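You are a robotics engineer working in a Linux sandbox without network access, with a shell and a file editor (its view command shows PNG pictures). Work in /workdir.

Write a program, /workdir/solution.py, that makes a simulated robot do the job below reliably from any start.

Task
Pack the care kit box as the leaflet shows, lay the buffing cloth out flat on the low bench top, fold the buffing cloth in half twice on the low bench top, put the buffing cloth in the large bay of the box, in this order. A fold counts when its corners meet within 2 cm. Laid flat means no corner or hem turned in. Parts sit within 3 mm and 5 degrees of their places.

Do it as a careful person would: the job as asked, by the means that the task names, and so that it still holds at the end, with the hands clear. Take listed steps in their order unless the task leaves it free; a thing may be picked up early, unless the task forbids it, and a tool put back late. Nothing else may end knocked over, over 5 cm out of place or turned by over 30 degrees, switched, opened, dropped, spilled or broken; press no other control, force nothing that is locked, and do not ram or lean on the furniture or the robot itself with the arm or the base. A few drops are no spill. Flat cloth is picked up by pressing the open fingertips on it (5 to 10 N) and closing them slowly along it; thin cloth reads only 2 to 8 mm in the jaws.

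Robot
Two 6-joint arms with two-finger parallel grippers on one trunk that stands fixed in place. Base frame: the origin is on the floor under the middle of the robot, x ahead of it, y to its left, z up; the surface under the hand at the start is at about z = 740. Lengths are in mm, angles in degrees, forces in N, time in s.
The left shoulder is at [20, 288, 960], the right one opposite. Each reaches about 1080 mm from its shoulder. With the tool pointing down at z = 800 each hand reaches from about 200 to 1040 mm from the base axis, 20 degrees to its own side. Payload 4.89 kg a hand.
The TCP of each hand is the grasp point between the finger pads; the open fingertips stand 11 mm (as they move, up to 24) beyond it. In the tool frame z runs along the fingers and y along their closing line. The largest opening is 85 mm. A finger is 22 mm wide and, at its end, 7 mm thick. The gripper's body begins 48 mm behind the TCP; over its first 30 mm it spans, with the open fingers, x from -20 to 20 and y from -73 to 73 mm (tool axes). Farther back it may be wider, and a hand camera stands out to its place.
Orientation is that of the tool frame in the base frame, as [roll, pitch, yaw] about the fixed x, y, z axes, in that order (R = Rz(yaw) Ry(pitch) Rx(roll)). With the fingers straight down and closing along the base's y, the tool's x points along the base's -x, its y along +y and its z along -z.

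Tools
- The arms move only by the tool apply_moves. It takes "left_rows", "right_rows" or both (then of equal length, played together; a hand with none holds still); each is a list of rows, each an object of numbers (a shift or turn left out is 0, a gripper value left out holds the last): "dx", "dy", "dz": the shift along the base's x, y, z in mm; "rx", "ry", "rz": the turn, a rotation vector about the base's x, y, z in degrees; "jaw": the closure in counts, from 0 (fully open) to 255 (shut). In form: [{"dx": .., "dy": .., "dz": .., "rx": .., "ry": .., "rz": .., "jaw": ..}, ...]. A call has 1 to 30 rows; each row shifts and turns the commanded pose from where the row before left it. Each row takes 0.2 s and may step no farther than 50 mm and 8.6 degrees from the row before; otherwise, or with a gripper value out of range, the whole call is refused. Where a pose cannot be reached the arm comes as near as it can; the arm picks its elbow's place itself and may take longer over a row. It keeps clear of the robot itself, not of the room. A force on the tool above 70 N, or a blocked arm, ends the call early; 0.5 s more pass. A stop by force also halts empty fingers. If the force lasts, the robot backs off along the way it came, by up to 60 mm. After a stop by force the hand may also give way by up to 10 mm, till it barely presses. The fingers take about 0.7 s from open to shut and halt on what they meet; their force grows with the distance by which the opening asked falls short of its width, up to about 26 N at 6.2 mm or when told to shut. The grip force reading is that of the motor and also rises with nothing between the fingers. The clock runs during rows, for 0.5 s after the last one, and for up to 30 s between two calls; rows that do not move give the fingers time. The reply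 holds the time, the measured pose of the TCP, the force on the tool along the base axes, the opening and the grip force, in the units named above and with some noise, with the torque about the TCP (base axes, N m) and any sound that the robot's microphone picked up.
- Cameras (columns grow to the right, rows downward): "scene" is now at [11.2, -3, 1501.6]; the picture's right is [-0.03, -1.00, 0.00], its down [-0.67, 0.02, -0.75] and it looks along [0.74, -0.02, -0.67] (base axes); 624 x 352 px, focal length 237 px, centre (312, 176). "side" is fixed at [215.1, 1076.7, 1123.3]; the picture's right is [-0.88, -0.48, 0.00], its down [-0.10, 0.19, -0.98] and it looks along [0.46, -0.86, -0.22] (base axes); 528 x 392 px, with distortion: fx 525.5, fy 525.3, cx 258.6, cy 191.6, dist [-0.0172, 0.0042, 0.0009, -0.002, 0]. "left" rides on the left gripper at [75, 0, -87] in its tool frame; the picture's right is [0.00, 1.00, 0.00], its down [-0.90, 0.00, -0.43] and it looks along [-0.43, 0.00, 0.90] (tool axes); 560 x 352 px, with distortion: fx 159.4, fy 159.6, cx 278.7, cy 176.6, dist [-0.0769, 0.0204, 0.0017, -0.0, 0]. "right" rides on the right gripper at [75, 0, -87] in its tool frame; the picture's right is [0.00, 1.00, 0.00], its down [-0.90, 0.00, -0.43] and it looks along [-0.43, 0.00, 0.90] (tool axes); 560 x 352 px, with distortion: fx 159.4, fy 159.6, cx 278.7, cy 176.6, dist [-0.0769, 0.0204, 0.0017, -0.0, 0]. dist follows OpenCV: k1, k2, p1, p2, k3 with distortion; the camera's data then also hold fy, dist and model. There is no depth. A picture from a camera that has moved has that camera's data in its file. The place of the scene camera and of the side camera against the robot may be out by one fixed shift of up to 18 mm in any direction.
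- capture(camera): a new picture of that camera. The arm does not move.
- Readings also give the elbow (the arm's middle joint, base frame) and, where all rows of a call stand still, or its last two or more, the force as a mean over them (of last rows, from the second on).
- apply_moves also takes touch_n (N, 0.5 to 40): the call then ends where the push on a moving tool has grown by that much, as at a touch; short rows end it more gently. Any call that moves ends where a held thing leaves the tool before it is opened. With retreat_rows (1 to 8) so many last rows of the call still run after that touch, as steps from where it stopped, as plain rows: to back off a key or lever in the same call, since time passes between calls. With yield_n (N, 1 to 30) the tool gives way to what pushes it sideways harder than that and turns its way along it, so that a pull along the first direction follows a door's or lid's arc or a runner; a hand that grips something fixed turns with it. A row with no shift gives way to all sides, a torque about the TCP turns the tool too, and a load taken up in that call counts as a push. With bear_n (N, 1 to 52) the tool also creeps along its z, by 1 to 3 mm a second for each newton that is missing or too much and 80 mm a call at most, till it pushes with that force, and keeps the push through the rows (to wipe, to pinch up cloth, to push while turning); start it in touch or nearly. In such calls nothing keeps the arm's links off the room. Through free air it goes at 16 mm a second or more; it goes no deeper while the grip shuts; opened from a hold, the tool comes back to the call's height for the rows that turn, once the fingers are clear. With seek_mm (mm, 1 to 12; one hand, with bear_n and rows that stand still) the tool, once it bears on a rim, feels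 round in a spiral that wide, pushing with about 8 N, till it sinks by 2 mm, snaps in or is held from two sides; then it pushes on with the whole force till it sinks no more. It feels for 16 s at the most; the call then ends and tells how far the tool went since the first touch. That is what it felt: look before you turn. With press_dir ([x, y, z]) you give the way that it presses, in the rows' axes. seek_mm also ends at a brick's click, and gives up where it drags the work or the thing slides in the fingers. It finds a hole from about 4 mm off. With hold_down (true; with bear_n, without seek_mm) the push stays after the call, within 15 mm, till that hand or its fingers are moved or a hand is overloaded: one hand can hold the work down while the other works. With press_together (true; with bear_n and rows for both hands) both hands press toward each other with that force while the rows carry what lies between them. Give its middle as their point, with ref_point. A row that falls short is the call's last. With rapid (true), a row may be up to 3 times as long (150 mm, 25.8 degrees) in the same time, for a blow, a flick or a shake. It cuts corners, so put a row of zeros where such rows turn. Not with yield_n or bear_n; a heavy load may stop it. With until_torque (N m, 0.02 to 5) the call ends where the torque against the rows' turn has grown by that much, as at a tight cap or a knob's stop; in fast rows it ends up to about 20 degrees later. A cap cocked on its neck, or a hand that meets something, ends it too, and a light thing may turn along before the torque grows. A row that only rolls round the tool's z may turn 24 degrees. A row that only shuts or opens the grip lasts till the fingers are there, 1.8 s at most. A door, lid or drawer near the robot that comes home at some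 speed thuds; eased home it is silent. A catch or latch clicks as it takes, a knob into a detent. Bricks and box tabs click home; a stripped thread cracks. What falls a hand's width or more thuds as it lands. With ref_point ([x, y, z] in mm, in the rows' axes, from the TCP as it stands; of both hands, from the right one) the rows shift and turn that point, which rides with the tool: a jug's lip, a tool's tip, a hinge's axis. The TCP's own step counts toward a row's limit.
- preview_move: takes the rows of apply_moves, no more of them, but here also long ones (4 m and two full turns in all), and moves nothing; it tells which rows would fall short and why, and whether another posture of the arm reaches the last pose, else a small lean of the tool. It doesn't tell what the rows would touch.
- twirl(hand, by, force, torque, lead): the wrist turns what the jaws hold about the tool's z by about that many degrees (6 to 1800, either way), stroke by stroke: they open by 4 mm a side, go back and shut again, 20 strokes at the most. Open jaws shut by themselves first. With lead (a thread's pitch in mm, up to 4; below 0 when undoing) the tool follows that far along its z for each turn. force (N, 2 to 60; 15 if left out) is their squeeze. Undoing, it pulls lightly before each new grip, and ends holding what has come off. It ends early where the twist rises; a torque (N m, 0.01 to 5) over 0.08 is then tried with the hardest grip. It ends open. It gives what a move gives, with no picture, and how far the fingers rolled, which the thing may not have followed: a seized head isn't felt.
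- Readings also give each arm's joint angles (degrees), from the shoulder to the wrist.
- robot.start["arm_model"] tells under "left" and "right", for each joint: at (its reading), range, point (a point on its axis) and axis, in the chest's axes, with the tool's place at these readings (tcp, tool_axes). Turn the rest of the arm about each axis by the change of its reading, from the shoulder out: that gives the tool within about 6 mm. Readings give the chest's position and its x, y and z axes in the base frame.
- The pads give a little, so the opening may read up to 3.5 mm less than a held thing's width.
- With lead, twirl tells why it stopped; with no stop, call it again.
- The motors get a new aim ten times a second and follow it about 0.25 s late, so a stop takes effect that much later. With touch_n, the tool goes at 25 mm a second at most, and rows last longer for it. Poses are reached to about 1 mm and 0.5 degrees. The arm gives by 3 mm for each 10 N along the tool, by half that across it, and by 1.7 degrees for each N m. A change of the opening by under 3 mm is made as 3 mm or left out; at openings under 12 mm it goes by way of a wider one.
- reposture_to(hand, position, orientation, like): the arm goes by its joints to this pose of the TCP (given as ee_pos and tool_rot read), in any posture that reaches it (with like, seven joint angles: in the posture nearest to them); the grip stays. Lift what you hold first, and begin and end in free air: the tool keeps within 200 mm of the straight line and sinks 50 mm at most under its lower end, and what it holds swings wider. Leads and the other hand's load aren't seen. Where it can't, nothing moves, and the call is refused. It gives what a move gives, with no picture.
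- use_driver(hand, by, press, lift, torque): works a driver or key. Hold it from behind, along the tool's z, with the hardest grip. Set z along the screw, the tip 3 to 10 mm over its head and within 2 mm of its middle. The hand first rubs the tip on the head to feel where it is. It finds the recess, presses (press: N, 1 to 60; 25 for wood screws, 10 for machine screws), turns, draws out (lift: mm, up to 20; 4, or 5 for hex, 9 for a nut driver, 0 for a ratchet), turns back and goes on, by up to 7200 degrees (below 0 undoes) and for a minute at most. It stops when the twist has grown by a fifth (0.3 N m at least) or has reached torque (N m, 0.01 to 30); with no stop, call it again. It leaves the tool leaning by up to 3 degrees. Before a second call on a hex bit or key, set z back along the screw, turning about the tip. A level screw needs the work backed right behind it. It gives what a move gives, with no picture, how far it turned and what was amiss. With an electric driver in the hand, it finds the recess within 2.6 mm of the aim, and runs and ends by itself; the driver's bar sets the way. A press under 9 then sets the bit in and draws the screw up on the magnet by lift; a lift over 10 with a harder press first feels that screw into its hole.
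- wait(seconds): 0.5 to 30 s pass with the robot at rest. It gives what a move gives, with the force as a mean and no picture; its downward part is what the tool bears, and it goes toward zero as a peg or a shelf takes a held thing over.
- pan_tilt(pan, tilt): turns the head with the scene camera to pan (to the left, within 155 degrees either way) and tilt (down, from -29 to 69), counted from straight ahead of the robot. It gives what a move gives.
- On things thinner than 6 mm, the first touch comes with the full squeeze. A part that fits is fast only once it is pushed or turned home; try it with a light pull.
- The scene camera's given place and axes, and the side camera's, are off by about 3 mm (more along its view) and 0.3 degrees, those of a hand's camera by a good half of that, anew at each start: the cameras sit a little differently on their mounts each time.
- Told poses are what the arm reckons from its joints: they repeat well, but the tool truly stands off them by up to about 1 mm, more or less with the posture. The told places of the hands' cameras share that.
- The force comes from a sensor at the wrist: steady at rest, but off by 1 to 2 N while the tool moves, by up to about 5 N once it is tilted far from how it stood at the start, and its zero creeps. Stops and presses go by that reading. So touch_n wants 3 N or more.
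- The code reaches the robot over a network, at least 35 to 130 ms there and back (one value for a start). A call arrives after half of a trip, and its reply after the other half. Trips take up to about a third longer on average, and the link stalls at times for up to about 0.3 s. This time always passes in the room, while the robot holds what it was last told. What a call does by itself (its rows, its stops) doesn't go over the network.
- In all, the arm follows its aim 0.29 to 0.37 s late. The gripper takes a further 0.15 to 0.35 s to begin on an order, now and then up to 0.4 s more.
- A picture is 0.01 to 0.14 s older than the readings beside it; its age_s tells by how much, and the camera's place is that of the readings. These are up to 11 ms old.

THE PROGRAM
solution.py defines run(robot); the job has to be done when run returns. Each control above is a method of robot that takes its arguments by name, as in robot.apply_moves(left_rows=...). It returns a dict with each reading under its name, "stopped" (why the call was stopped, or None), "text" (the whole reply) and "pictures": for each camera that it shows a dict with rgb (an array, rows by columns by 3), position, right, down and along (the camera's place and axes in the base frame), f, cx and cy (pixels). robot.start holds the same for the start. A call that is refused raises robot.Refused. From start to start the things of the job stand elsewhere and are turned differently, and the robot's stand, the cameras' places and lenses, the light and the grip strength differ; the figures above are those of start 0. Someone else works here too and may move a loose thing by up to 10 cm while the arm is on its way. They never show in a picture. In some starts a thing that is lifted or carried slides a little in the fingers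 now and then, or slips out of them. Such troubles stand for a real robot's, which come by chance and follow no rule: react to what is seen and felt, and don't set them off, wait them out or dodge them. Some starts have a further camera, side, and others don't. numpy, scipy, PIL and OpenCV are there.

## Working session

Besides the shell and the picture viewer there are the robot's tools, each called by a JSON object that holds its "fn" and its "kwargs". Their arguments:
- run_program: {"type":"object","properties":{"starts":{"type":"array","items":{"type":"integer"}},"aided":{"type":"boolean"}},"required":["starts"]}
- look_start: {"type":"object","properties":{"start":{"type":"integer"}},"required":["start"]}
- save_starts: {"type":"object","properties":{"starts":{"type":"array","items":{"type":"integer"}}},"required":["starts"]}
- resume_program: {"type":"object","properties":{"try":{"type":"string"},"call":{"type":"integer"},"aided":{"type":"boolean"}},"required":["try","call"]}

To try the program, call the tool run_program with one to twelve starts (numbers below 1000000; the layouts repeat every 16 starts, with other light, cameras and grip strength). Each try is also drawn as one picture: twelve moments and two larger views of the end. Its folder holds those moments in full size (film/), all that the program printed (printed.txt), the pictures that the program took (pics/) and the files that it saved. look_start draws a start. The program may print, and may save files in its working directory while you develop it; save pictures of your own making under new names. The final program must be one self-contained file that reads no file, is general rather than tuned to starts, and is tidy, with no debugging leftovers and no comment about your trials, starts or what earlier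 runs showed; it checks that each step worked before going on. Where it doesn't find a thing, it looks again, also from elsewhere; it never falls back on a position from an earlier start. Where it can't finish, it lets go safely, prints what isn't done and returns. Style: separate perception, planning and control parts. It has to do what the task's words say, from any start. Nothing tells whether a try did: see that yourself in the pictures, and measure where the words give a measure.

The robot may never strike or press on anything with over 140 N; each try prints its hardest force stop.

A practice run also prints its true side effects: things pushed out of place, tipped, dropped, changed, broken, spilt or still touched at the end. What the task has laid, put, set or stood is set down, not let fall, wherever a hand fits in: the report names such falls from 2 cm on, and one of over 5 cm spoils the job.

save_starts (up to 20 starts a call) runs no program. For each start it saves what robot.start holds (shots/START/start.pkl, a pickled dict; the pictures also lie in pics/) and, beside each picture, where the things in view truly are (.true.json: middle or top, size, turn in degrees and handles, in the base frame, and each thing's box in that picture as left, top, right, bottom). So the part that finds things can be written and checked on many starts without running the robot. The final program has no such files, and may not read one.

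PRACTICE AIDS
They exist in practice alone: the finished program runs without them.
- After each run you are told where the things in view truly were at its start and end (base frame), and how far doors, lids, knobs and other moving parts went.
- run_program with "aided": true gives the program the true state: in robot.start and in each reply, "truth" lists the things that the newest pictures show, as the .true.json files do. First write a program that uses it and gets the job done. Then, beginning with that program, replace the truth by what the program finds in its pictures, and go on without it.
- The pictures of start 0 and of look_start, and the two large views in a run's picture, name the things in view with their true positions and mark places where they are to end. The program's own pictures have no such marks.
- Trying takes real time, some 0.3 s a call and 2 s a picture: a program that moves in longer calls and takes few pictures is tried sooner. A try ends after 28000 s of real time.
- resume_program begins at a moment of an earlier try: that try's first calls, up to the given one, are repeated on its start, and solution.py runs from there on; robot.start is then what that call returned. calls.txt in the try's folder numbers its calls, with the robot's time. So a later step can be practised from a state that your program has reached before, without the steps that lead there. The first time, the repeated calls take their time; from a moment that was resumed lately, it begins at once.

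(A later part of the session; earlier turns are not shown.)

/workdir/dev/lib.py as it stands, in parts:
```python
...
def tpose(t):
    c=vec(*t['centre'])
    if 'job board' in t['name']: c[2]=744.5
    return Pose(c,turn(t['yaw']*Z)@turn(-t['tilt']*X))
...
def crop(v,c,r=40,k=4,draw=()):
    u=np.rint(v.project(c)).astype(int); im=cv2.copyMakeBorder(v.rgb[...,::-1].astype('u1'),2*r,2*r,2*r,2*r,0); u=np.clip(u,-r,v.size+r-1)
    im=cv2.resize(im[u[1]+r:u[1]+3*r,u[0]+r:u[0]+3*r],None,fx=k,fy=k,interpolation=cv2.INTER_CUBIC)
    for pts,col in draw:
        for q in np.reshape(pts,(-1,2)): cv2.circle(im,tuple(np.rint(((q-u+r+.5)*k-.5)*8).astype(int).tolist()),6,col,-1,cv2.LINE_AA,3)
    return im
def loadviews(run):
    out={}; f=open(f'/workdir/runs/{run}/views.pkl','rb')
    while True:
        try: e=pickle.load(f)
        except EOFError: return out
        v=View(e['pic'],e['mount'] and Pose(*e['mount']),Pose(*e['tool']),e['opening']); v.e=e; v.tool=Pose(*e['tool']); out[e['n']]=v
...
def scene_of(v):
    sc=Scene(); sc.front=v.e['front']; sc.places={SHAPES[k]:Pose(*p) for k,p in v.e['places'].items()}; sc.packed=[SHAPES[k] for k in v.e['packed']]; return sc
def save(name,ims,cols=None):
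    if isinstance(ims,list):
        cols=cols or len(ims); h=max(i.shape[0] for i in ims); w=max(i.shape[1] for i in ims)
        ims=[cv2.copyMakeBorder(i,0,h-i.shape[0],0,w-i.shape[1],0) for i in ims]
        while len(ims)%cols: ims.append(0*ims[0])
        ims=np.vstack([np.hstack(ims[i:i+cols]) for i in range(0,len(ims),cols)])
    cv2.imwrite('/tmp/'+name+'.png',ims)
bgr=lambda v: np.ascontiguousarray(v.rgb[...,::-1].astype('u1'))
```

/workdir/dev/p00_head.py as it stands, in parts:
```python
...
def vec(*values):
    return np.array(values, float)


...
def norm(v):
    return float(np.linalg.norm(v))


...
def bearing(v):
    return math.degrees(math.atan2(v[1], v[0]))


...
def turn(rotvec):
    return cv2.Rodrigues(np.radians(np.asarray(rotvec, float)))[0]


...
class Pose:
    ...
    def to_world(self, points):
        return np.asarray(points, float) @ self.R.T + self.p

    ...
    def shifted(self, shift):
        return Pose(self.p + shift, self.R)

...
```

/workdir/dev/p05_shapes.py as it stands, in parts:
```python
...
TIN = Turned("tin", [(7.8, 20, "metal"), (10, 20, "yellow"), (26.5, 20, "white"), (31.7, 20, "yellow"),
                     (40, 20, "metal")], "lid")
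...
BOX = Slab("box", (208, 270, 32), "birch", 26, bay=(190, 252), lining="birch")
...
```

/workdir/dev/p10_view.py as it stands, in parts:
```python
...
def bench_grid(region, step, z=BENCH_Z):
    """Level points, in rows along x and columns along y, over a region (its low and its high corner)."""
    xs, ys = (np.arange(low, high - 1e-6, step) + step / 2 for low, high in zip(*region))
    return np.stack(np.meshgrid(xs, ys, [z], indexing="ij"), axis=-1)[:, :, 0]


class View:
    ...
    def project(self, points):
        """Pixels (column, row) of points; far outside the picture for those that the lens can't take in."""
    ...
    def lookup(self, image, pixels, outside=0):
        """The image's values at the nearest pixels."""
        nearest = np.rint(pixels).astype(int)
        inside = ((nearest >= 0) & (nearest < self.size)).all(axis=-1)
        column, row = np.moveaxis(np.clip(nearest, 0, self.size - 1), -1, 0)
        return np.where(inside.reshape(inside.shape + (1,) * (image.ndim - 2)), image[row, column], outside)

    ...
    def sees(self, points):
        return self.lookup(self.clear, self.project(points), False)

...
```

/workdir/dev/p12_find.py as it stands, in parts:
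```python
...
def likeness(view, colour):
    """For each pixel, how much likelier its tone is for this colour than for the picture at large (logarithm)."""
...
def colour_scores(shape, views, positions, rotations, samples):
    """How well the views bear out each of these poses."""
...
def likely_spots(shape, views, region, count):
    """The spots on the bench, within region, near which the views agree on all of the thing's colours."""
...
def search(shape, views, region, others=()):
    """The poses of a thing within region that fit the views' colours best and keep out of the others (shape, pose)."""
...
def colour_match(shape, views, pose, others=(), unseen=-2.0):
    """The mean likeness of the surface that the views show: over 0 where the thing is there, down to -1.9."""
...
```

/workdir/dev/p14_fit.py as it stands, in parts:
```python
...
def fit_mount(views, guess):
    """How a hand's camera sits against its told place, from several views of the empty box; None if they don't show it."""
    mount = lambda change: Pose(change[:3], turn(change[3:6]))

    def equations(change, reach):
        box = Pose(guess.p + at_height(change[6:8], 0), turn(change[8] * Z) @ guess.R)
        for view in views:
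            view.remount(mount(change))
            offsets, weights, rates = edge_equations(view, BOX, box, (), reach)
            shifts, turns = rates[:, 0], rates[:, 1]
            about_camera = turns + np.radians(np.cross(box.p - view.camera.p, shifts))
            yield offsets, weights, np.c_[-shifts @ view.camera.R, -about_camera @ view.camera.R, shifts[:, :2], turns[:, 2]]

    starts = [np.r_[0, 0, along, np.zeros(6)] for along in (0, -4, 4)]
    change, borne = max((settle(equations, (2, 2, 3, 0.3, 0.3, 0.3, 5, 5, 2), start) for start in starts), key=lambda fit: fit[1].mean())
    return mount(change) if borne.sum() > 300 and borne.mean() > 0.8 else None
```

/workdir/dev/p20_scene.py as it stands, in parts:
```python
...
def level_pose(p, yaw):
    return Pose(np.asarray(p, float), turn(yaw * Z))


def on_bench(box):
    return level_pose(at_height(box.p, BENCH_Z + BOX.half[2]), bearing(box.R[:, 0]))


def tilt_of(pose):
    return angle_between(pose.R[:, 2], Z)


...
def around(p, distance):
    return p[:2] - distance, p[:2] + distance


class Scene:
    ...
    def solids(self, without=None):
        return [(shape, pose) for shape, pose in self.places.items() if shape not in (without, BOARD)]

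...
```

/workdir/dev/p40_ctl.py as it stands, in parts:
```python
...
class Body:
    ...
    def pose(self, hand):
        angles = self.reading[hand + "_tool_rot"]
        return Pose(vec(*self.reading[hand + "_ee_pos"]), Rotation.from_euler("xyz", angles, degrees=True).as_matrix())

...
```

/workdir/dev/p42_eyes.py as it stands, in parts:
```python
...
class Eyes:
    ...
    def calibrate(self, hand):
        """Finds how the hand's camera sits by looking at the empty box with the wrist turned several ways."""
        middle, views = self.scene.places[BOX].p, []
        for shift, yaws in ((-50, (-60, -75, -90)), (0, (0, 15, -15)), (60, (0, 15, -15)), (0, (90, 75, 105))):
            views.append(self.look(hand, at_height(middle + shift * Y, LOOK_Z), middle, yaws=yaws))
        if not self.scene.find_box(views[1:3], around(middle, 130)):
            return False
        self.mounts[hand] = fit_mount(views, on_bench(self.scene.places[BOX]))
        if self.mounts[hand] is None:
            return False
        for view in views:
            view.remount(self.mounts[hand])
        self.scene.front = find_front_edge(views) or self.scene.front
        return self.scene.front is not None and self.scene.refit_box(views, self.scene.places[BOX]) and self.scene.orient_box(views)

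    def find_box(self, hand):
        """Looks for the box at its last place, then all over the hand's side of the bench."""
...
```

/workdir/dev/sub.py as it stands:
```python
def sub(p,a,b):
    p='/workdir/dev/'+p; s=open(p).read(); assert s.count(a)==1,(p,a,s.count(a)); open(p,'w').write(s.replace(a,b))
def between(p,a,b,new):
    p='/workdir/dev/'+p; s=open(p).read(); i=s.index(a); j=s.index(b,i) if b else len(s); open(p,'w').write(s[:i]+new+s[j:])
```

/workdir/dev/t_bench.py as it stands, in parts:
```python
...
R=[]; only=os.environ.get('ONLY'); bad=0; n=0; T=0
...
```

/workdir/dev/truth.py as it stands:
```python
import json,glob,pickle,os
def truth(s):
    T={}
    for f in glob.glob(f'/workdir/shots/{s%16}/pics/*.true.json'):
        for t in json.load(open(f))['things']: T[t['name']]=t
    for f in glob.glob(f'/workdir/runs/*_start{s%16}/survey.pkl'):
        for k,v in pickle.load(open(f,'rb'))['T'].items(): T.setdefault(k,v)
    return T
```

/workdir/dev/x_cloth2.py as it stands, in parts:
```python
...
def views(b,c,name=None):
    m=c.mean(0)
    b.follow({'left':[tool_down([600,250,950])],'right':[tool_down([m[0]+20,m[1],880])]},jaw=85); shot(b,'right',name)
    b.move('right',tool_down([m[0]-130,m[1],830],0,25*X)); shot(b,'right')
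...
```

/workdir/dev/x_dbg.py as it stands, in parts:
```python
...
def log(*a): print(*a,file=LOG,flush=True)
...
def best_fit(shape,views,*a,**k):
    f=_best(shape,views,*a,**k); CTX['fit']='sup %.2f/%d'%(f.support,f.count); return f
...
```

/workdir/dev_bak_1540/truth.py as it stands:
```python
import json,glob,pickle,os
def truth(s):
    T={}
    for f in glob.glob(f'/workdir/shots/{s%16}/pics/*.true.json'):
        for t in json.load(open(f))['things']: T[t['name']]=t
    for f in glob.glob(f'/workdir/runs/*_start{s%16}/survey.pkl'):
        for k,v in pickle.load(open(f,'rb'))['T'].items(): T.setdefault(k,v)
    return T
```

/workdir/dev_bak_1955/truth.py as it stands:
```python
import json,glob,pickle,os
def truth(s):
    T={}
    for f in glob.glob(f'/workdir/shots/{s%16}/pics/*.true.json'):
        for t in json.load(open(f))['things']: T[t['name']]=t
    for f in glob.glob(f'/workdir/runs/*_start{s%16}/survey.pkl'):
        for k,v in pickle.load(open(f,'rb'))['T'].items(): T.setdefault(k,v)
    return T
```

```bash
cd /workdir; grep calibrate runs/044_start7/log.txt; cat > /tmp/a.py <<'EOF'
exec(open('/workdir/dev/lib.py').read())
V=loadviews('046_start7')
_settle=settle
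def settle(eq,slack,start):
    c,b=_settle(eq,slack,start)
    if len(slack)==9: print('   ',np.round(start,0),'->',c.round(2),b.sum(),round(b.mean(),2))
    return c,b
for ns in ((30,32,34,36),(40,42,44,46)):
    vs=[V[n] for n in ns]
    for g in ((772.4,90.2),(769.3,90.7),(768.9,94.8),(766.8,90.8)):
        print(ns,g); fit_mount(vs,level_pose((*g,756),90))
save('o',[bgr(V[n]) for n in (30,32,34,36)],2)
EOF
python3 /tmp/a.py
```

```text
calibrate left True [2.0 0.4 -1.6][-0.28 0.01 0.02] front 610.25 (1.7s)
calibrate right True [-1.7 -0.0 2.5][-0.01 0.10 -0.34] front 608.75 (1.8s)
(30, 32, 34, 36) (772.4, 90.2)
    [0. 0. 0. 0. 0. 0. 0. 0. 0.] -> [-2.09  0.82  1.   -0.19  1.22 -0.8  -0.31  3.5   0.95] 368 0.7
    [ 0.  0. -4.  0.  0.  0.  0.  0.  0.] -> [-0.23 -2.16 -6.59  0.02  0.77 -1.68 -2.35 -2.06  1.72] 318 0.59
    [0. 0. 4. 0. 0. 0. 0. 0. 0.] -> [ 3.22  1.04  2.46 -0.19  0.2  -0.75  0.08  3.97  0.68] 363 0.7
(30, 32, 34, 36) (769.3, 90.7)
    [0. 0. 0. 0. 0. 0. 0. 0. 0.] -> [-1.47  0.05  2.75 -0.    0.06 -0.38 -1.38  2.03  0.31] 488 0.95
    [ 0.  0. -4.  0.  0.  0.  0.  0.  0.] -> [-3.68 -0.2  -5.3  -0.06  1.05 -0.03 -1.02  1.09  0.23] 338 0.64
    [0. 0. 4. 0. 0. 0. 0. 0. 0.] -> [-1.48  0.05  2.75 -0.    0.06 -0.38 -1.38  2.03  0.31] 488 0.95
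(30, 32, 34, 36) (768.9, 94.8)
    [0. 0. 0. 0. 0. 0. 0. 0. 0.] -> [-1.47  0.05  2.75 -0.    0.06 -0.38 -0.98 -2.07  0.31] 488 0.95
    [ 0.  0. -4.  0.  0.  0.  0.  0.  0.] -> [-1.47  0.05  2.75 -0.    0.06 -0.38 -0.98 -2.07  0.31] 488 0.95
    [0. 0. 4. 0. 0. 0. 0. 0. 0.] -> [-1.47  0.05  2.75 -0.    0.06 -0.38 -0.98 -2.07  0.31] 488 0.95
(30, 32, 34, 36) (766.8, 90.8)
    [0. 0. 0. 0. 0. 0. 0. 0. 0.] -> [-1.48  0.05  2.75 -0.    0.06 -0.38  1.12  1.93  0.31] 488 0.95
    [ 0.  0. -4.  0.  0.  0.  0.  0.  0.] -> [-1.47 -0.15 -3.2  -0.3   0.08  1.21 -0.81  3.22 -1.26] 346 0.66
    [0. 0. 4. 0. 0. 0. 0. 0. 0.] -> [-1.47  0.05  2.75 -0.    0.06 -0.38  1.12  1.93  0.31] 488 0.95
(40, 42, 44, 46) (772.4, 90.2)
    [0. 0. 0. 0. 0. 0. 0. 0. 0.] -> [ 4.99 -1.36  0.97 -0.5   0.13 -1.09 -0.2   2.62  1.18] 325 0.65
    [ 0.  0. -4.  0.  0.  0.  0.  0.  0.] -> [-2.63 -2.93 -7.1   0.    0.21 -0.3  -0.47 -1.55  0.3 ] 302 0.58
    [0. 0. 4. 0. 0. 0. 0. 0. 0.] -> [ 4.96 -1.38  0.96 -0.51  0.13 -1.09 -0.2   2.63  1.18] 322 0.64
(40, 42, 44, 46) (769.3, 90.7)
    [0. 0. 0. 0. 0. 0. 0. 0. 0.] -> [-1.67 -0.07  2.46 -0.01  0.16 -0.34 -1.49  2.19  0.32] 470 0.94
    [ 0.  0. -4.  0.  0.  0.  0.  0.  0.] -> [-3.01  1.21 -4.32  0.09  0.91  0.43 -1.79  2.52 -0.23] 348 0.68
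    [0. 0. 4. 0. 0. 0. 0. 0. 0.] -> [-1.67 -0.07  2.46 -0.01  0.16 -0.34 -1.49  2.19  0.32] 470 0.94
(40, 42, 44, 46) (768.9, 94.8)
    [0. 0. 0. 0. 0. 0. 0. 0. 0.] -> [-1.66 -0.07  2.46 -0.01  0.16 -0.34 -1.09 -1.91  0.32] 470 0.94
    [ 0.  0. -4.  0.  0.  0.  0.  0.  0.] -> [-1.66 -0.07  2.46 -0.01  0.16 -0.34 -1.09 -1.91  0.32] 470 0.94
    [0. 0. 4. 0. 0. 0. 0. 0. 0.] -> [-1.66 -0.07  2.46 -0.01  0.16 -0.34 -1.09 -1.91  0.32] 470 0.94
(40, 42, 44, 46) (766.8, 90.8)
    [0. 0. 0. 0. 0. 0. 0. 0. 0.] -> [-1.66 -0.07  2.46 -0.01  0.16 -0.34  1.01  2.09  0.32] 470 0.94
    [ 0.  0. -4.  0.  0.  0.  0.  0.  0.] -> [-3.01  1.21 -4.32  0.09  0.91  0.43  0.7   2.42 -0.23] 347 0.68
    [0. 0. 4. 0. 0. 0. 0. 0. 0.] -> [-1.66 -0.07  2.46 -0.01  0.16 -0.34  1.01  2.09  0.32] 470 0.94
```

View /tmp/o.png

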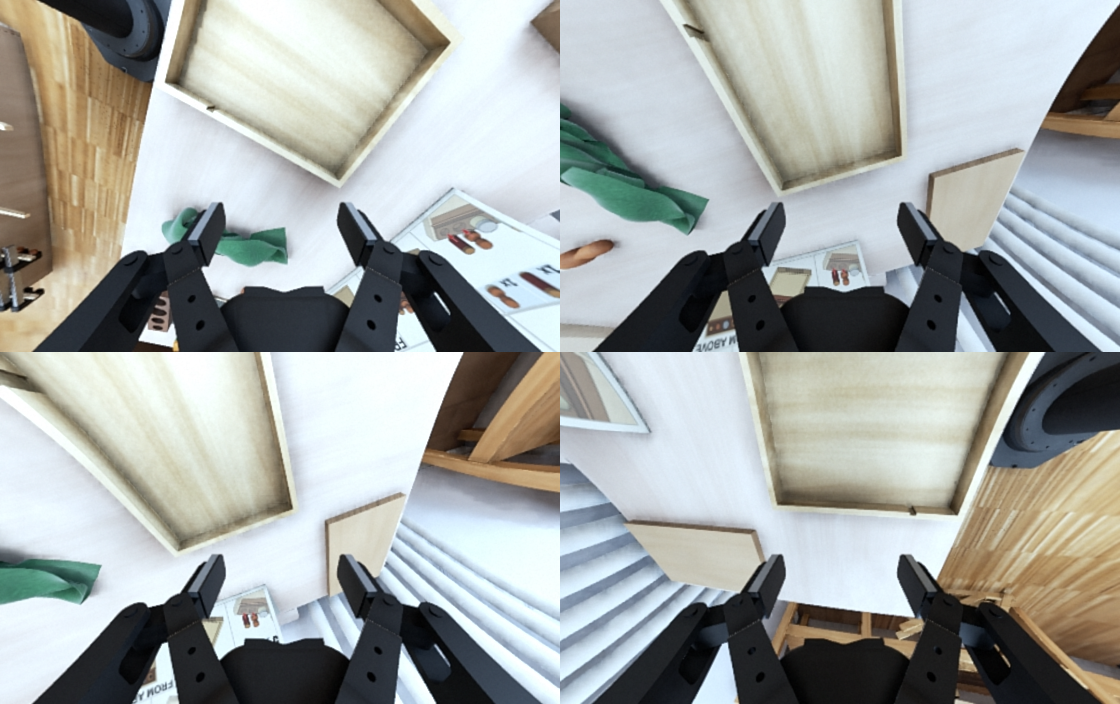

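```bash
cd /workdir; cat > /tmp/ed.py <<'EOF'
from sub import *
between('p14_fit.py','    starts = [np.r_[0, 0, along','\n    return mount(change)','''    change, borne = np.zeros(9), np.zeros(1)
    for along, x, y in itertools.product((0, 4, -4), (0, 5, -5), (0, 5, -5)):
        if borne.mean() < 0.9:
            fit = settle(equations, (2, 2, 3, 0.3, 0.3, 0.3, 5, 5, 2), (0, 0, along, 0, 0, 0, x, y, 0))
            change, borne = max((change, borne), fit, key=lambda fit: fit[1].mean())''')
sub('p42_eyes.py','''        if not self.scene.find_box(views[1:3], around(middle, 130)):
            return False
''','')
EOF
cd dev; python3 - < /tmp/ed.py; cd ..; tail -22 dev/p14_fit.py; cat > /tmp/a.py <<'EOF'
exec(open('/workdir/dev/lib.py').read())
import re,time
_settle=settle; N=[0]
def settle(eq,slack,start):
    c,b=_settle(eq,slack,start); N[0]+=1; N.append(b.mean())
    return c,b
rng=np.random.default_rng(0)
for run in sorted(glob.glob('/workdir/runs/04[246]_*'))+sorted(glob.glob('/workdir/runs/03[1]_*')):
    L=open(run+'/log.txt').read().split('\n'); V=None; seen=set()
    for i,l in enumerate(L):
        if l.startswith('calibrate') and l.split()[1] not in seen:
            seen.add(l.split()[1])
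            ns=[int(x.split()[1]) for x in L[:i] if x.startswith('   view')][-4:]
            V=V or loadviews(run.split('/')[-1]); vs=[V[n] for n in ns]; g=on_bench(scene_of(vs[0]).places[BOX]); out=[]
            for k in range(3):
                N[:]=[0]; m=fit_mount(vs,g.shifted(vec(*(rng.uniform(-5,5,2) if k else (0,0)),0)))
                out.append('%s n%d %.2f'%(m and m.p.round(1),N[0],max(N[1:])))
            print(run.split('/')[-1],l.split()[1],*out,sep=' | ',flush=True)
EOF
timeout 550 python3 /tmp/a.py
```

```text
    return best


def fit_mount(views, guess):
    """How a hand's camera sits against its told place, from several views of the empty box; None if they don't show it."""
    mount = lambda change: Pose(change[:3], turn(change[3:6]))

    def equations(change, reach):
        box = Pose(guess.p + at_height(change[6:8], 0), turn(change[8] * Z) @ guess.R)
        for view in views:
            view.remount(mount(change))
            offsets, weights, rates = edge_equations(view, BOX, box, (), reach)
            shifts, turns = rates[:, 0], rates[:, 1]
            about_camera = turns + np.radians(np.cross(box.p - view.camera.p, shifts))
            yield offsets, weights, np.c_[-shifts @ view.camera.R, -about_camera @ view.camera.R, shifts[:, :2], turns[:, 2]]

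    change, borne = np.zeros(9), np.zeros(1)
    for along, x, y in itertools.product((0, 4, -4), (0, 5, -5), (0, 5, -5)):
        if borne.mean() < 0.9:
            fit = settle(equations, (2, 2, 3, 0.3, 0.3, 0.3, 5, 5, 2), (0, 0, along, 0, 0, 0, x, y, 0))
            change, borne = max((change, borne), fit, key=lambda fit: fit[1].mean())
    return mount(change) if borne.sum() > 300 and borne.mean() > 0.8 else None
042_start10 | left | [-0.   2.7 -5.5] n1 0.94 | [-0.4  2.8 -5.4] n1 0.93 | [-0.   2.7 -5.5] n5 0.94
042_start10 | right | [-0.5  1.6 -0.7] n1 0.98 | [-0.5  1.6 -0.7] n3 0.98 | [-0.5  1.6 -0.7] n1 0.98
042_start11 | left | [ 0.4  2.  -0.3] n1 1.00 | [ 0.4  2.  -0.3] n1 1.00 | [ 0.4  2.  -0.3] n2 1.00
042_start11 | right | [-0.5 -0.  -1.5] n1 0.93 | [-0.5 -0.  -1.5] n2 0.93 | [-0.5 -0.  -1.5] n1 0.94
042_start6 | left | [-0.9  2.6 -3.2] n1 1.00 | [-0.9  2.6 -3.2] n1 1.00 | [-0.9  2.6 -3.2] n1 1.00
042_start6 | right | [ 0.2 -1.4 -2.2] n1 0.90 | [ 0.2 -1.4 -2.2] n2 0.90 | [ 0.2 -1.4 -2.2] n1 0.90
042_start7 | left | [ 2.3  0.4 -1.6] n1 1.00 | [ 2.3  0.4 -1.6] n1 1.00 | [ 2.3  0.4 -1.6] n7 1.00
042_start7 | right | [-1.7 -0.2  2.5] n1 0.95 | [-1.7 -0.2  2.5] n1 0.95 | [-1.7 -0.2  2.5] n1 0.95
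044_start11 | left | [ 0.3  2.3 -0.2] n1 1.00 | [ 0.3  2.3 -0.2] n1 1.00 | [ 0.3  2.3 -0.2] n1 1.00
044_start11 | right | [-0.7 -0.2 -1.7] n1 0.94 | [-0.7 -0.2 -1.7] n1 0.94 | [-0.7 -0.2 -1.7] n7 0.94
044_start12 | left | [2.1 3.1 1.9] n1 1.00 | [2.1 3.1 1.9] n1 1.00 | [2.1 3.1 1.9] n1 1.00
044_start12 | right | [1.5 0.4 2. ] n1 0.99 | [1.5 0.4 2. ] n3 0.99 | [1.5 0.4 2. ] n1 0.99
044_start7 | left | [ 2.   0.4 -1.6] n1 1.00 | [ 2.   0.4 -1.6] n4 1.00 | [ 2.   0.4 -1.6] n1 1.00
044_start7 | right | [-1.7 -0.   2.5] n1 0.96 | [-1.7 -0.   2.5] n7 0.96 | [-1.7 -0.   2.5] n1 0.97
044_start8 | left | [ 0.6  2.  -1.1] n1 0.98 | [ 0.6  2.  -1.1] n1 0.98 | [ 0.5  2.  -1.1] n2 0.98
044_start8 | right | [ 2.  -0.9  1.4] n1 0.98 | [ 2.  -0.9  1.4] n1 0.98 | [ 2.  -0.9  1.4] n4 0.99
046_start11 | left | [ 0.5  2.1 -0.2] n1 1.00 | [ 0.5  2.1 -0.2] n1 1.00 | [ 0.5  2.1 -0.2] n1 1.00
046_start11 | right | [-1.  -0.3 -1.8] n1 0.96 | [-1.  -0.3 -1.8] n2 0.96 | [-1.  -0.3 -1.8] n1 0.96
046_start14 | left | [-0.4  2.1 -0.3] n1 1.00 | [-0.4  2.1 -0.3] n1 1.00 | [-0.4  2.1 -0.3] n1 1.00
046_start14 | right | [-0.9  0.2 -0.2] n7 0.90 | [-0.9  0.2 -0.2] n3 0.90 | [-0.9  0.2 -0.2] n7 0.90
046_start7 | left | [ 1.9  0.6 -1.5] n1 1.00 | [ 1.9  0.6 -1.5] n1 1.00 | [ 1.9  0.6 -1.5] n1 1.00
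046_start7 | right | [-1.5  0.1  2.8] n1 0.95 | [-1.5  0.   2.8] n1 0.95 | [-1.5  0.   2.8] n3 0.95
046_start8 | left | [ 1.4  1.8 -1.3] n1 0.98 | [ 1.4  1.8 -1.3] n4 0.98 | [ 1.4  1.8 -1.3] n3 0.98
046_start8 | right | [ 2.1 -0.9  1.5] n1 0.98 | [ 2.1 -0.9  1.5] n6 0.98 | [ 2.1 -0.9  1.5] n3 0.98
031_start0 | left | [ 0.5  1.5 -2.3] n1 1.00 | [ 0.5  1.5 -2.3] n3 1.00 | [ 0.5  1.5 -2.3] n1 1.00
031_start0 | right | [1.  1.1 1.4] n1 0.95 | [1.  1.1 1.4] n1 0.95 | [1.  1.1 1.4] n3 0.95
031_start1 | left | [0.3 2.1 0.2] n1 1.00 | [0.3 2.1 0.2] n4 1.00 | [0.3 2.1 0.2] n6 1.00
031_start1 | right | [-0.9  1.6  0.1] n1 0.99 | [-0.9  1.6  0.1] n3 0.99 | [-0.9  1.6  0.1] n1 0.99
031_start13 | left | [ 0.9  2.8 -0.7] n1 0.99 | [ 0.9  2.8 -0.7] n2 0.99 | [ 0.8  2.8 -0.7] n1 0.99
031_start13 | right | [-0.   1.3  0.9] n1 0.99 | [-0.   1.3  0.9] n1 0.99 | [-0.   1.3  0.9] n1 0.99
031_start2 | left | [ 0.1  1.1 -2.4] n1 1.00 | [ 0.1  1.1 -2.4] n1 1.00 | [ 0.1  1.1 -2.4] n1 1.00
031_start2 | right | [ 1.8  0.5 -2.1] n1 0.94 | [ 1.8  0.5 -2.1] n5 0.94 | [ 1.8  0.5 -2.1] n2 0.94
031_start3 | left | [-0.7  2.3 -1.4] n1 0.98 | [-0.7  2.3 -1.4] n4 0.98 | [-0.7  2.3 -1.4] n1 0.98
031_start3 | right | [ 3.3  1.2 -0.2] n1 0.94 | [ 3.3  1.2 -0.2] n1 0.94 | [ 3.3  1.2 -0.2] n1 0.94
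031_start4 | left | [ 0.8  0.2 -1.6] n1 0.99 | [ 0.8  0.2 -1.6] n1 0.99 | [ 0.8  0.2 -1.6] n1 0.99
031_start4 | right | [-0.4  1.1 -0.5] n1 0.98 | [-0.4  1.1 -0.5] n1 0.98 | [-0.4  1.1 -0.5] n1 0.98
031_start5 | left | [1.7 1.5 0.2] n1 1.00 | [1.7 1.5 0.2] n1 1.00 | [1.7 1.5 0.2] n4 1.00
031_start5 | right | [-0.2  1.3  0.3] n1 0.95 | [-0.2  1.3  0.3] n3 0.95 | [-0.2  1.3  0.3] n4 0.95
031_start9 | left | [-0.4  1.1 -3. ] n1 0.97 | [-0.4  1.1 -3. ] n1 0.98 | [-0.4  1.1 -3. ] n1 0.98
031_start9 | right | [ 2.2  3.1 -0.2] n1 0.99 | [ 2.2  3.1 -0.2] n1 0.99 | [ 2.2  3.1 -0.2] n1 0.99
```

```bash
cd /workdir; cat > /tmp/a.py <<'EOF'
exec(open('/workdir/dev/lib.py').read())
V=loadviews('046_start14')
ns=[177,179,181,183,185]; vs=[V[n] for n in ns]; sc=scene_of(vs[-1]); T=tpose(vs[2].e['truth']['beeswax tin']); print(T.p,sc.front,[(s.name,p.p.round()) for s,p in sc.places.items()])
others=sc.solids(without=TIN)
region=((sc.front,-800),(sc.front+500,-230))
sp=likely_spots(TIN,vs,region,250); d=np.linalg.norm(sp[:,:2]-T.p[:2],axis=1); print('spots rank',np.flatnonzero(d<15),sp[:8].round())
for name,P in (('true',T),('flip',T@Pose(np.zeros(3),turn(180*X)))):
    f=best_fit(TIN,vs,P,(3,3,3,6,6,6),others); print(name,f.pose.p.round(1),tilt_of(f.pose),f.support,f.count,colour_match(TIN,vs,f.pose,others),[round(colour_match(TIN,[v],f.pose,others),2) for v in vs],colour_scores(TIN,vs,f.pose.p[None],f.pose.R[None],1500))
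for g in search(TIN,vs,region,others): print(g.p.round(),round(tilt_of(g)),colour_scores(TIN,vs,g.p[None],g.R[None],1500))
save('o',[crop(v,T.p,35,4) for v in vs]+[cv2.resize(bgr(vs[1]),None,fx=.5,fy=.5)],3)
EOF
python3 /tmp/a.py
```

```text
[ 636. -527.  765.] 610.25 [('box', array([769.,  89., 756.])), ('job board', array([ 804., -486.,  744.])), ('divider', array([701.,  89., 759.])), ('rack', array([670.,  89., 764.])), ('bottle', array([670.,  20., 813.]))]
spots rank [] [[ 683. -428.  740.]
 [ 688. -432.  740.]
 [ 678. -428.  740.]
 [ 693. -432.  740.]
 [ 688. -428.  740.]
 [ 683. -432.  740.]
 [ 693. -428.  740.]
 [ 673. -428.  740.]]
true [ 638.9 -528.   773. ] 27.831285479461986 0.42045454545454547 74 -1.045703100456164 [-2.0, -2.0, -0.87, -1.22, -2.0] [-0.50661133]
flip [ 630.9 -530.6  763.9] 172.22767121835344 0.5083798882681564 91 -0.6342596744938743 [-2.0, -2.0, -0.5, -0.76, -2.0] [-0.29894162]
[ 901. -561.  777.] 153 [0.28766866]
[ 906. -547.  769.] 134 [0.27377697]
[ 898. -564.  780.] 136 [0.27202302]
[ 898. -547.  772.] 150 [0.25480527]
```

View /tmp/o.png

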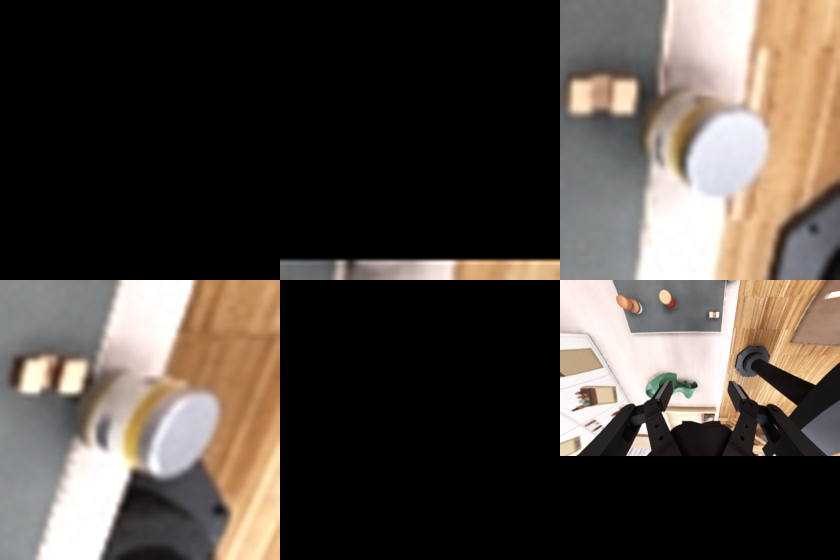

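```bash
cd /workdir; cat dev/p10_view.py | sed -n 1,90p; grep -n "^TIN" -B1 -A4 dev/p05_shapes.py; grep -n "def viewpoint" -A24 dev/p32_plan.py; cat > /tmp/a.py <<'EOF'
exec(open('/workdir/dev/lib.py').read())
V=loadviews('046_start14')
for ns in ([37,39,41,43,45],[37,39,41,43,45,47,49,51,53,55],[177,179,181,183,185]):
  vs=[V[n] for n in ns]; sc=scene_of(vs[-1]); T=Pose(vec(636,-527,765),turn(-20*Y)); others=sc.solids(without=TIN)
  region=((sc.front,-800),(sc.front+500,-230))
  sp=likely_spots(TIN,vs,region,2500); d=np.linalg.norm(sp[:,:2]-T.p[:2],axis=1); print('spots rank',np.flatnonzero(d<15))
  for name,P in (('true',T),('flip',T@Pose(np.zeros(3),turn(180*X)))):
    f=best_fit(TIN,vs,P,(3,3,3,6,6,6),others); print(name,f.pose.p.round(1),round(tilt_of(f.pose)),round(f.support,2),f.count,round(colour_match(TIN,vs,f.pose,others),2),[round(colour_match(TIN,[v],f.pose,others),2) for v in vs],colour_scores(TIN,vs,f.pose.p[None],f.pose.R[None],1500))
    if name=='true': P0=f.pose
  for v in vs:
    pts=P0.to_world(TIN.skin); n=TIN.normals@P0.R.T; s=v.camera.p-pts; fa=((s*n).sum(1)/np.linalg.norm(s,axis=1)>.5)&v.sees(pts)
    if fa.sum()>20: print('   ',v.e['n'],*['%s %s %.1f'%(c,np.median(v.lookup(v.tones,v.project(pts[fa&(TIN.colours==c)])),axis=0).round(2),v.lookup(likeness(v,c),v.project(pts[fa&(TIN.colours==c)])).mean()) for c in sorted(set(TIN.colours[fa]))])
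EOF
python3 /tmp/a.py
```

```text
# ======================================================================================
# Perception: pictures
# ======================================================================================
def bench_grid(region, step, z=BENCH_Z):
    """Level points, in rows along x and columns along y, over a region (its low and its high corner)."""
    xs, ys = (np.arange(low, high - 1e-6, step) + step / 2 for low, high in zip(*region))
    return np.stack(np.meshgrid(xs, ys, [z], indexing="ij"), axis=-1)[:, :, 0]


class View:
    """A picture with its camera. A hand's camera also knows which pixels its own gripper hides."""

    def __init__(self, picture, mount=None, tool=None, opening=0.0):
        self.rgb = np.asarray(picture["rgb"], np.float32)
        self.focal = vec(picture["f"], picture.get("fy", picture["f"]))
        self.centre = vec(picture["cx"], picture["cy"])
        self.lens = vec(*picture.get("dist", np.zeros(5)))
        axes = np.column_stack([picture["right"], picture["down"], picture["along"]])
        self.told = Pose(vec(*picture["position"]), Rotation.from_matrix(axes).as_matrix())
        self.remount(mount)
        self.size = np.array(self.rgb.shape[1::-1])
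        self.clear = np.ones(self.rgb.shape[:2], bool) if tool is None else self._beside_gripper(tool, opening)
        self.cache = {}

    def remount(self, mount):
        """Takes over how the camera truly sits, against its told place."""
        self.calibrated = mount is not None
        self.camera = self.told @ mount if self.calibrated else self.told

    def project(self, points):
        """Pixels (column, row) of points; far outside the picture for those that the lens can't take in."""
        local = self.camera.to_local(points)
        x, y = (local[..., i] / np.maximum(local[..., 2], 1e-3) for i in (0, 1))
        x, y = np.clip(x, -3, 3), np.clip(y, -3, 3)
        k1, k2, p1, p2, k3 = self.lens
        r2 = x * x + y * y
        gain = 1 + r2 * (k1 + r2 * (k2 + r2 * k3))
        bent = np.stack([x * gain + 2 * p1 * x * y + p2 * (r2 + 2 * x * x), y * gain + p1 * (r2 + 2 * y * y) + 2 * p2 * x * y], axis=-1)
        return np.where((r2 < 4.5)[..., None], bent * self.focal + self.centre, -1e3)

    def rays(self, pixels):
        pixels = np.asarray(pixels, float)
        matrix = np.array([[self.focal[0], 0, self.centre[0]], [0, self.focal[1], self.centre[1]], [0, 0, 1]])
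        flat = cv2.undistortPointsIter(pixels.reshape(-1, 1, 2), matrix, self.lens, None, None, (cv2.TERM_CRITERIA_COUNT, 20, 0))
        return (np.c_[flat[:, 0], np.ones(len(flat))] @ self.camera.R.T).reshape(*pixels.shape[:-1], 3)

    def on_level(self, pixels, z):
        rays = self.rays(pixels)
        return self.camera.p + rays * (z - self.camera.p[2]) / np.minimum(rays[..., 2:], -1e-3)

    def _beside_gripper(self, tool, opening):
        grid = np.stack(np.meshgrid(np.arange(0, self.size[0], 4), np.arange(0, self.size[1], 4)), axis=-1) + 1.5
        eye, rays = tool.to_local(self.camera.p), self.rays(grid) @ tool.R
        hidden = np.zeros(grid.shape[:2], bool)
        for x in (38, 28, 20, 14, 10, 5, 0, -5, -10):
            points = eye + rays * (x - eye[0]) / np.minimum(rays[..., :1], -1e-3)
            hidden |= gripper_distance(points, opening, with_camera=False) < 2.5
        return cv2.resize(hidden.astype(np.uint8), tuple(self.size), interpolation=cv2.INTER_NEAREST) == 0

    def lookup(self, image, pixels, outside=0):
        """The image's values at the nearest pixels."""
        nearest = np.rint(pixels).astype(int)
        inside = ((nearest >= 0) & (nearest < self.size)).all(axis=-1)
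        column, row = np.moveaxis(np.clip(nearest, 0, self.size - 1), -1, 0)
        return np.where(inside.reshape(inside.shape + (1,) * (image.ndim - 2)), image[row, column], outside)

    def sample(self, image, pixels):
        """The image's values between the pixels, for a two-dimensional array of them."""
        return cv2.remap(image, pixels.astype(np.float32), None, cv2.INTER_CUBIC, borderMode=cv2.BORDER_REPLICATE)

    def sees(self, points):
        return self.lookup(self.clear, self.project(points), False)

    def white(self):
        """The colour of the bench top, which is the commonest light colour at its level."""
        grid = bench_grid(((680, -800), (1100, 420)), 8)
        grid = grid[self.sees(grid)]
        colours = self.lookup(self.rgb, self.project(grid)) if len(grid) > 50 else self.rgb[self.clear]
        light = colours.min(axis=1)
        low, high = np.percentile(light, (60, 90))
        return np.median(colours[(light >= low) & (light <= high)], axis=0)

    def tones(self):
        """Each pixel's colour against the bench's: lightness, redness and blueness, as logarithms."""
        red, green, blue = np.moveaxis(np.log(cv2.GaussianBlur(self.rgb, (0, 0), 0.6) / self.white + 0.08), -1, 0)
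        return np.stack([(red + green + blue) / 3, red - green, blue - green], axis=-1).astype(np.float32)
139-                           (61.5, 18, "amber"), (74.5, 9.6, "amber"), (90, 9.6, "black")], "black")
140:TIN = Turned("tin", [(7.8, 20, "metal"), (10, 20, "yellow"), (26.5, 20, "white"), (31.7, 20, "yellow"),
141-                     (40, 20, "metal")], "lid")
142-APPLICATOR = Turned("applicator", [(8.5, 16, "white"), (17.5, 16, "beech"), (24.5, 8, "beech"), (29.5, 8, "beech"),
143-                                   (37, 13, "beech"), (51, 13, "beech"), (54, 10, "beech")], "beech")
144-CORK = Turned("cork", [(6, 13, "tan"), (49, 13, "red"), (55, 13, "tan")], "tan")
13:def viewpoint(arm, now, eye, target, yaws=range(-180, 180, 30)):
14-    """A reachable tool pose that puts the hand's camera near eye, with target in the clear part of its picture."""
15-    outward, options = unit(at_height(eye - arm.base, 0)), []
16-    for drawn_in, lean, yaw in itertools.product((0, 25, 50, 90, 140), (0, 10, 20, 30), yaws):
17-        R, place = tool_down(eye, yaw, lean * outward).R, eye - drawn_in * outward
18-        p = place - R @ CAMERA
19-        p[2] = max(p[2], CLEAR_Z - 10 + 55 * abs(R[2, 1]))
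20-        x, y, z = (target - p) @ R - CAMERA
21-        ahead, aside = math.degrees(math.atan2(-x, z)), math.degrees(math.atan2(y, z))
22-        cost = drawn_in / 15 + lean / 10 + ((ahead - 3) / 14) ** 2 + (aside / 45) ** 2
23-        options.append((cost + norm(turn_of(R @ now.R.T)) / 70 + abs(yaw) / 200, Pose(p, R)))
24-    for _, pose in sorted(options, key=lambda option: option[0]):
25-        if arm.reaches(pose):
26-            return pose
27-    raise Failed("a place can't be looked at")
28-
29-
30-@dataclass(eq=False)
31-class Hold:
32-    """A way to hold a part."""
33-    tool: Pose          # in the part's frame
34-    width: float
35-    cost: float
36-
37-
spots rank [19 22 26 27 29 30]
true [ 635.5 -528.1  764.2] 20 0.62 114 0.36 [-2.0, -2.0, 0.16, 0.55, -2.0] [0.19203884]
flip [ 635.2 -527.7  764. ] 160 0.62 113 0.11 [-2.0, -2.0, 0.08, 0.13, -2.0] [0.05497167]
    41 lid [-0.01 -0.02  0.05] 1.0 metal [-0.82  0.12 -0.11] -0.9 white [-0.44  0.11 -0.09] -1.1 yellow [-0.63  0.17 -0.32] -0.7
    43 metal [-0.7   0.08 -0.09] -0.0 white [-0.34  0.05 -0.05] 0.4 yellow [-0.54  0.15 -0.37] 0.5
spots rank [4]
true [ 635.9 -528.2  764.8] 21 0.67 242 0.01 [-2.0, -2.0, 0.19, 0.57, -2.0, -2.0, -2.0, 0.26, -1.0, -2.0] [0.02840213]
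flip [ 635.8 -528.   764.6] 160 0.61 220 -0.23 [-2.0, -2.0, 0.11, 0.13, -2.0, -2.0, -2.0, -0.26, -0.92, -2.0] [-0.22440365]
    41 lid [-0.01 -0.02  0.05] 1.0 metal [-0.82  0.12 -0.11] -0.7 white [-0.44  0.11 -0.09] -1.0 yellow [-0.63  0.17 -0.32] -0.6
    43 metal [-0.73  0.07 -0.07] 0.0 white [-0.34  0.05 -0.05] 0.4 yellow [-0.54  0.15 -0.37] 0.5
    51 lid [ 0.12 -0.05  0.01] -0.2 metal [-0.86  0.03 -0.07] 0.6 white [-0.43  0.01 -0.03] 1.3 yellow [-0.54  0.1  -0.36] 1.5
    53 metal [-0.7   0.1  -0.05] -0.9 white [-0.22  0.06 -0.05] -0.7 yellow [-0.48  0.17 -0.44] -0.3
spots rank []
true [ 634.8 -527.6  763.4] 18 0.63 114 -0.73 [-2.0, -2.0, -0.77, -0.77, -2.0] [-0.35752797]
flip [ 634.5 -527.5  763.2] 163 0.6 108 -0.34 [-2.0, -2.0, -0.4, -0.34, -2.0] [-0.17278431]
    181 lid [-0.   -0.01  0.04] -0.6 metal [-0.82  0.15 -0.15] -1.2 white [-0.42  0.11 -0.08] -1.0 yellow [-0.62  0.18 -0.28] -0.9
    183 metal [-0.62  0.11 -0.09] -0.5 white [-0.3   0.08 -0.05] -0.7 yellow [-0.47  0.15 -0.29] 0.3
```

```bash
cd /workdir; cat dev/t_bench.py dev/bench.sh; cat > /tmp/a.py <<'EOF'
exec(open('/workdir/dev/lib.py').read())
V=loadviews('046_start14')
ns=[37,39,41,43,45,47,49,51,53,55,181,183]
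for n in ns:
    v=V[n]; g=bench_grid(((700,-570),(900,-400)),6,749); g=g[v.sees(g)]
    print(n,v.camera.p.round(),'yaw %.0f'%bearing(-v.tool.R[:,0]),'white',v.white,'board',np.median(v.lookup(v.tones,v.project(g)),axis=0).round(2) if len(g)>20 else '')
save('o',[bgr(V[n]) for n in (41,51,53,181)],2)
EOF
python3 /tmp/a.py
```

```text
exec(open('/workdir/dev/lib.py').read())
import re,time
INV={v:k for k,v in NAMES.items()}
def cases(run):
    V=loadviews(run); seen=set()
    for l in open(f'/workdir/runs/{run}/log.txt'):
        m=re.match(r'refit_part (\w+) \[([\d, ]+)\]',l)
        if m and m.group(0) not in seen:
            seen.add(m.group(0)); ns=[int(x) for x in m.group(2).split(',')]
            if len(ns)<=5: yield SHAPES[m.group(1)],ns,[V[n] for n in ns]
R=[]; only=os.environ.get('ONLY'); bad=0; n=0; T=0
for run in sys.argv[1:]:
    sc=None; last=None
    for part,ns,views in cases(run):
        if only and part.name not in only: continue
        t=views[-1].e['truth'].get(INV[part])
        if not t: continue
        if ns!=last:
            sc=scene_of(views[-1]); last=ns
            if len(ns)>2: sc.find_board(views, ((sc.front + 100, -720), (sc.front + 330, -330)))
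        if len(ns)>2: region=((sc.front,-800),(sc.front+500,-230))
        else: region=around(sc.places[part].p if part in sc.places else vec(*t['centre']),130)
        inreg=(vec(*t['centre'])[:2]>vec(*region[0])).all() and (vec(*t['centre'])[:2]<vec(*region[1])).all()
        t0=time.process_time(); ok=sc.find_part(part,views,region); T+=time.process_time()-t0; n+=1
        R.append((part.name,len(ns),1,*sc.last,bool(inreg)))
        if os.environ.get("NEG"):
            s2=scene_of(views[-1]); s2.places=dict(sc.places); s2.places.pop(part,None); c=vec(*t["centre"]); d=part.size.max()*0.75+130+20; reg=around(c+(d*Y if c[1]<-400 else -d*Y),130); G=search(part,views,((max(reg[0][0],595),reg[0][1]),reg[1]),s2.solids(without=part)); s2.places.update({q:p for q,p in sc.places.items() if q is not part}); o=s2.refit_part(part,views,G)
            if not o or norm(s2.places[part].p-c)>part.size.max()*0.6: R.append((part.name,len(ns),0,*s2.last,True))
        if ok:
            P=sc.places[part]; d=P.p-vec(*t['centre']); tt=t['tilt']; tl=tilt_of(P)
            if part in (DIVIDER,CORK): tt=min(tt,180-tt); tl=min(tl,180-tl)
            if norm(d)>(2.5 if len(ns)<3 else 5) or abs(tl-tt)>(3 if len(ns)<3 else 8): bad+=1; print(run,part.name,ns,'off',d.round(1),'tilt %.0f/%d'%(tl,t['tilt']),t['centre'],flush=True)
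        elif inreg: bad+=1; print(run,part.name,ns,'NOT FOUND',t['centre'],t['tilt'],flush=True)
print('bad',bad,'of',n,'%.1fs each'%(T/max(n,1)))
pickle.dump(R,open(os.environ.get('OUT','/tmp/R.pkl'),'wb'))
cd /workdir
(OUT=/tmp/R1.pkl OMP_NUM_THREADS=1 python3 dev/t_bench.py ${A:-031_start0 031_start1 031_start2 031_start3 031_start9} > /tmp/b1.txt 2>&1 &  OUT=/tmp/R2.pkl OMP_NUM_THREADS=1 python3 dev/t_bench.py ${B:-031_start4 031_start5 031_start13} > /tmp/b2.txt 2>&1; wait); cut -c1-200 /tmp/b1.txt /tmp/b2.txt
python3 - <<'F'
import pickle,numpy as np
R=pickle.load(open('/tmp/R1.pkl','rb'))+pickle.load(open('/tmp/R2.pkl','rb'))
for name in ('divider','rack','bottle','tin','applicator','cork'):
    for pos in (1,0):
        r=sorted([(round(0.5*x[3]+2*x[4],2),round(x[3],1),round(x[4],2),x[5],x[1]) for x in R if x[0]==name and x[2]==pos and x[6]],reverse=not pos)
        if r: print(name,'POS' if pos else 'neg',r[:5])
F
37 [ 719. -130. 1030.] yaw 90 white [255. 249. 245.] board 
39 [ 720. -381. 1031.] yaw 90 white [255. 246. 243.] board [-0.66 -0.04  0.02]
41 [ 721. -621. 1030.] yaw 90 white [255. 250. 246.] board [-0.64 -0.03  0.02]
43 [ 860. -621. 1030.] yaw 90 white [254. 242. 238.] board [-0.63 -0.06  0.02]
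45 [ 861. -381. 1030.] yaw 90 white [255. 252. 249.] board [-0.62 -0.03  0.02]
47 [ 722.   78. 1030.] yaw 90 white [255. 255. 255.] board 
49 [ 720. -249. 1031.] yaw 90 white [255. 255. 255.] board 
51 [ 721. -500. 1030.] yaw 90 white [254. 240. 237.] board [-0.68 -0.06  0.02]
53 [ 861. -500. 1030.] yaw 90 white [255. 255. 254.] board [-0.6  -0.02  0.01]
55 [ 861. -250. 1030.] yaw 90 white [255. 255. 255.] board 
181 [ 720. -621. 1030.] yaw 90 white [255. 254. 254.] board [-0.56 -0.02  0.01]
183 [ 861. -621. 1030.] yaw 90 white [255. 255. 255.] board [-0.49 -0.02  0.01]
```

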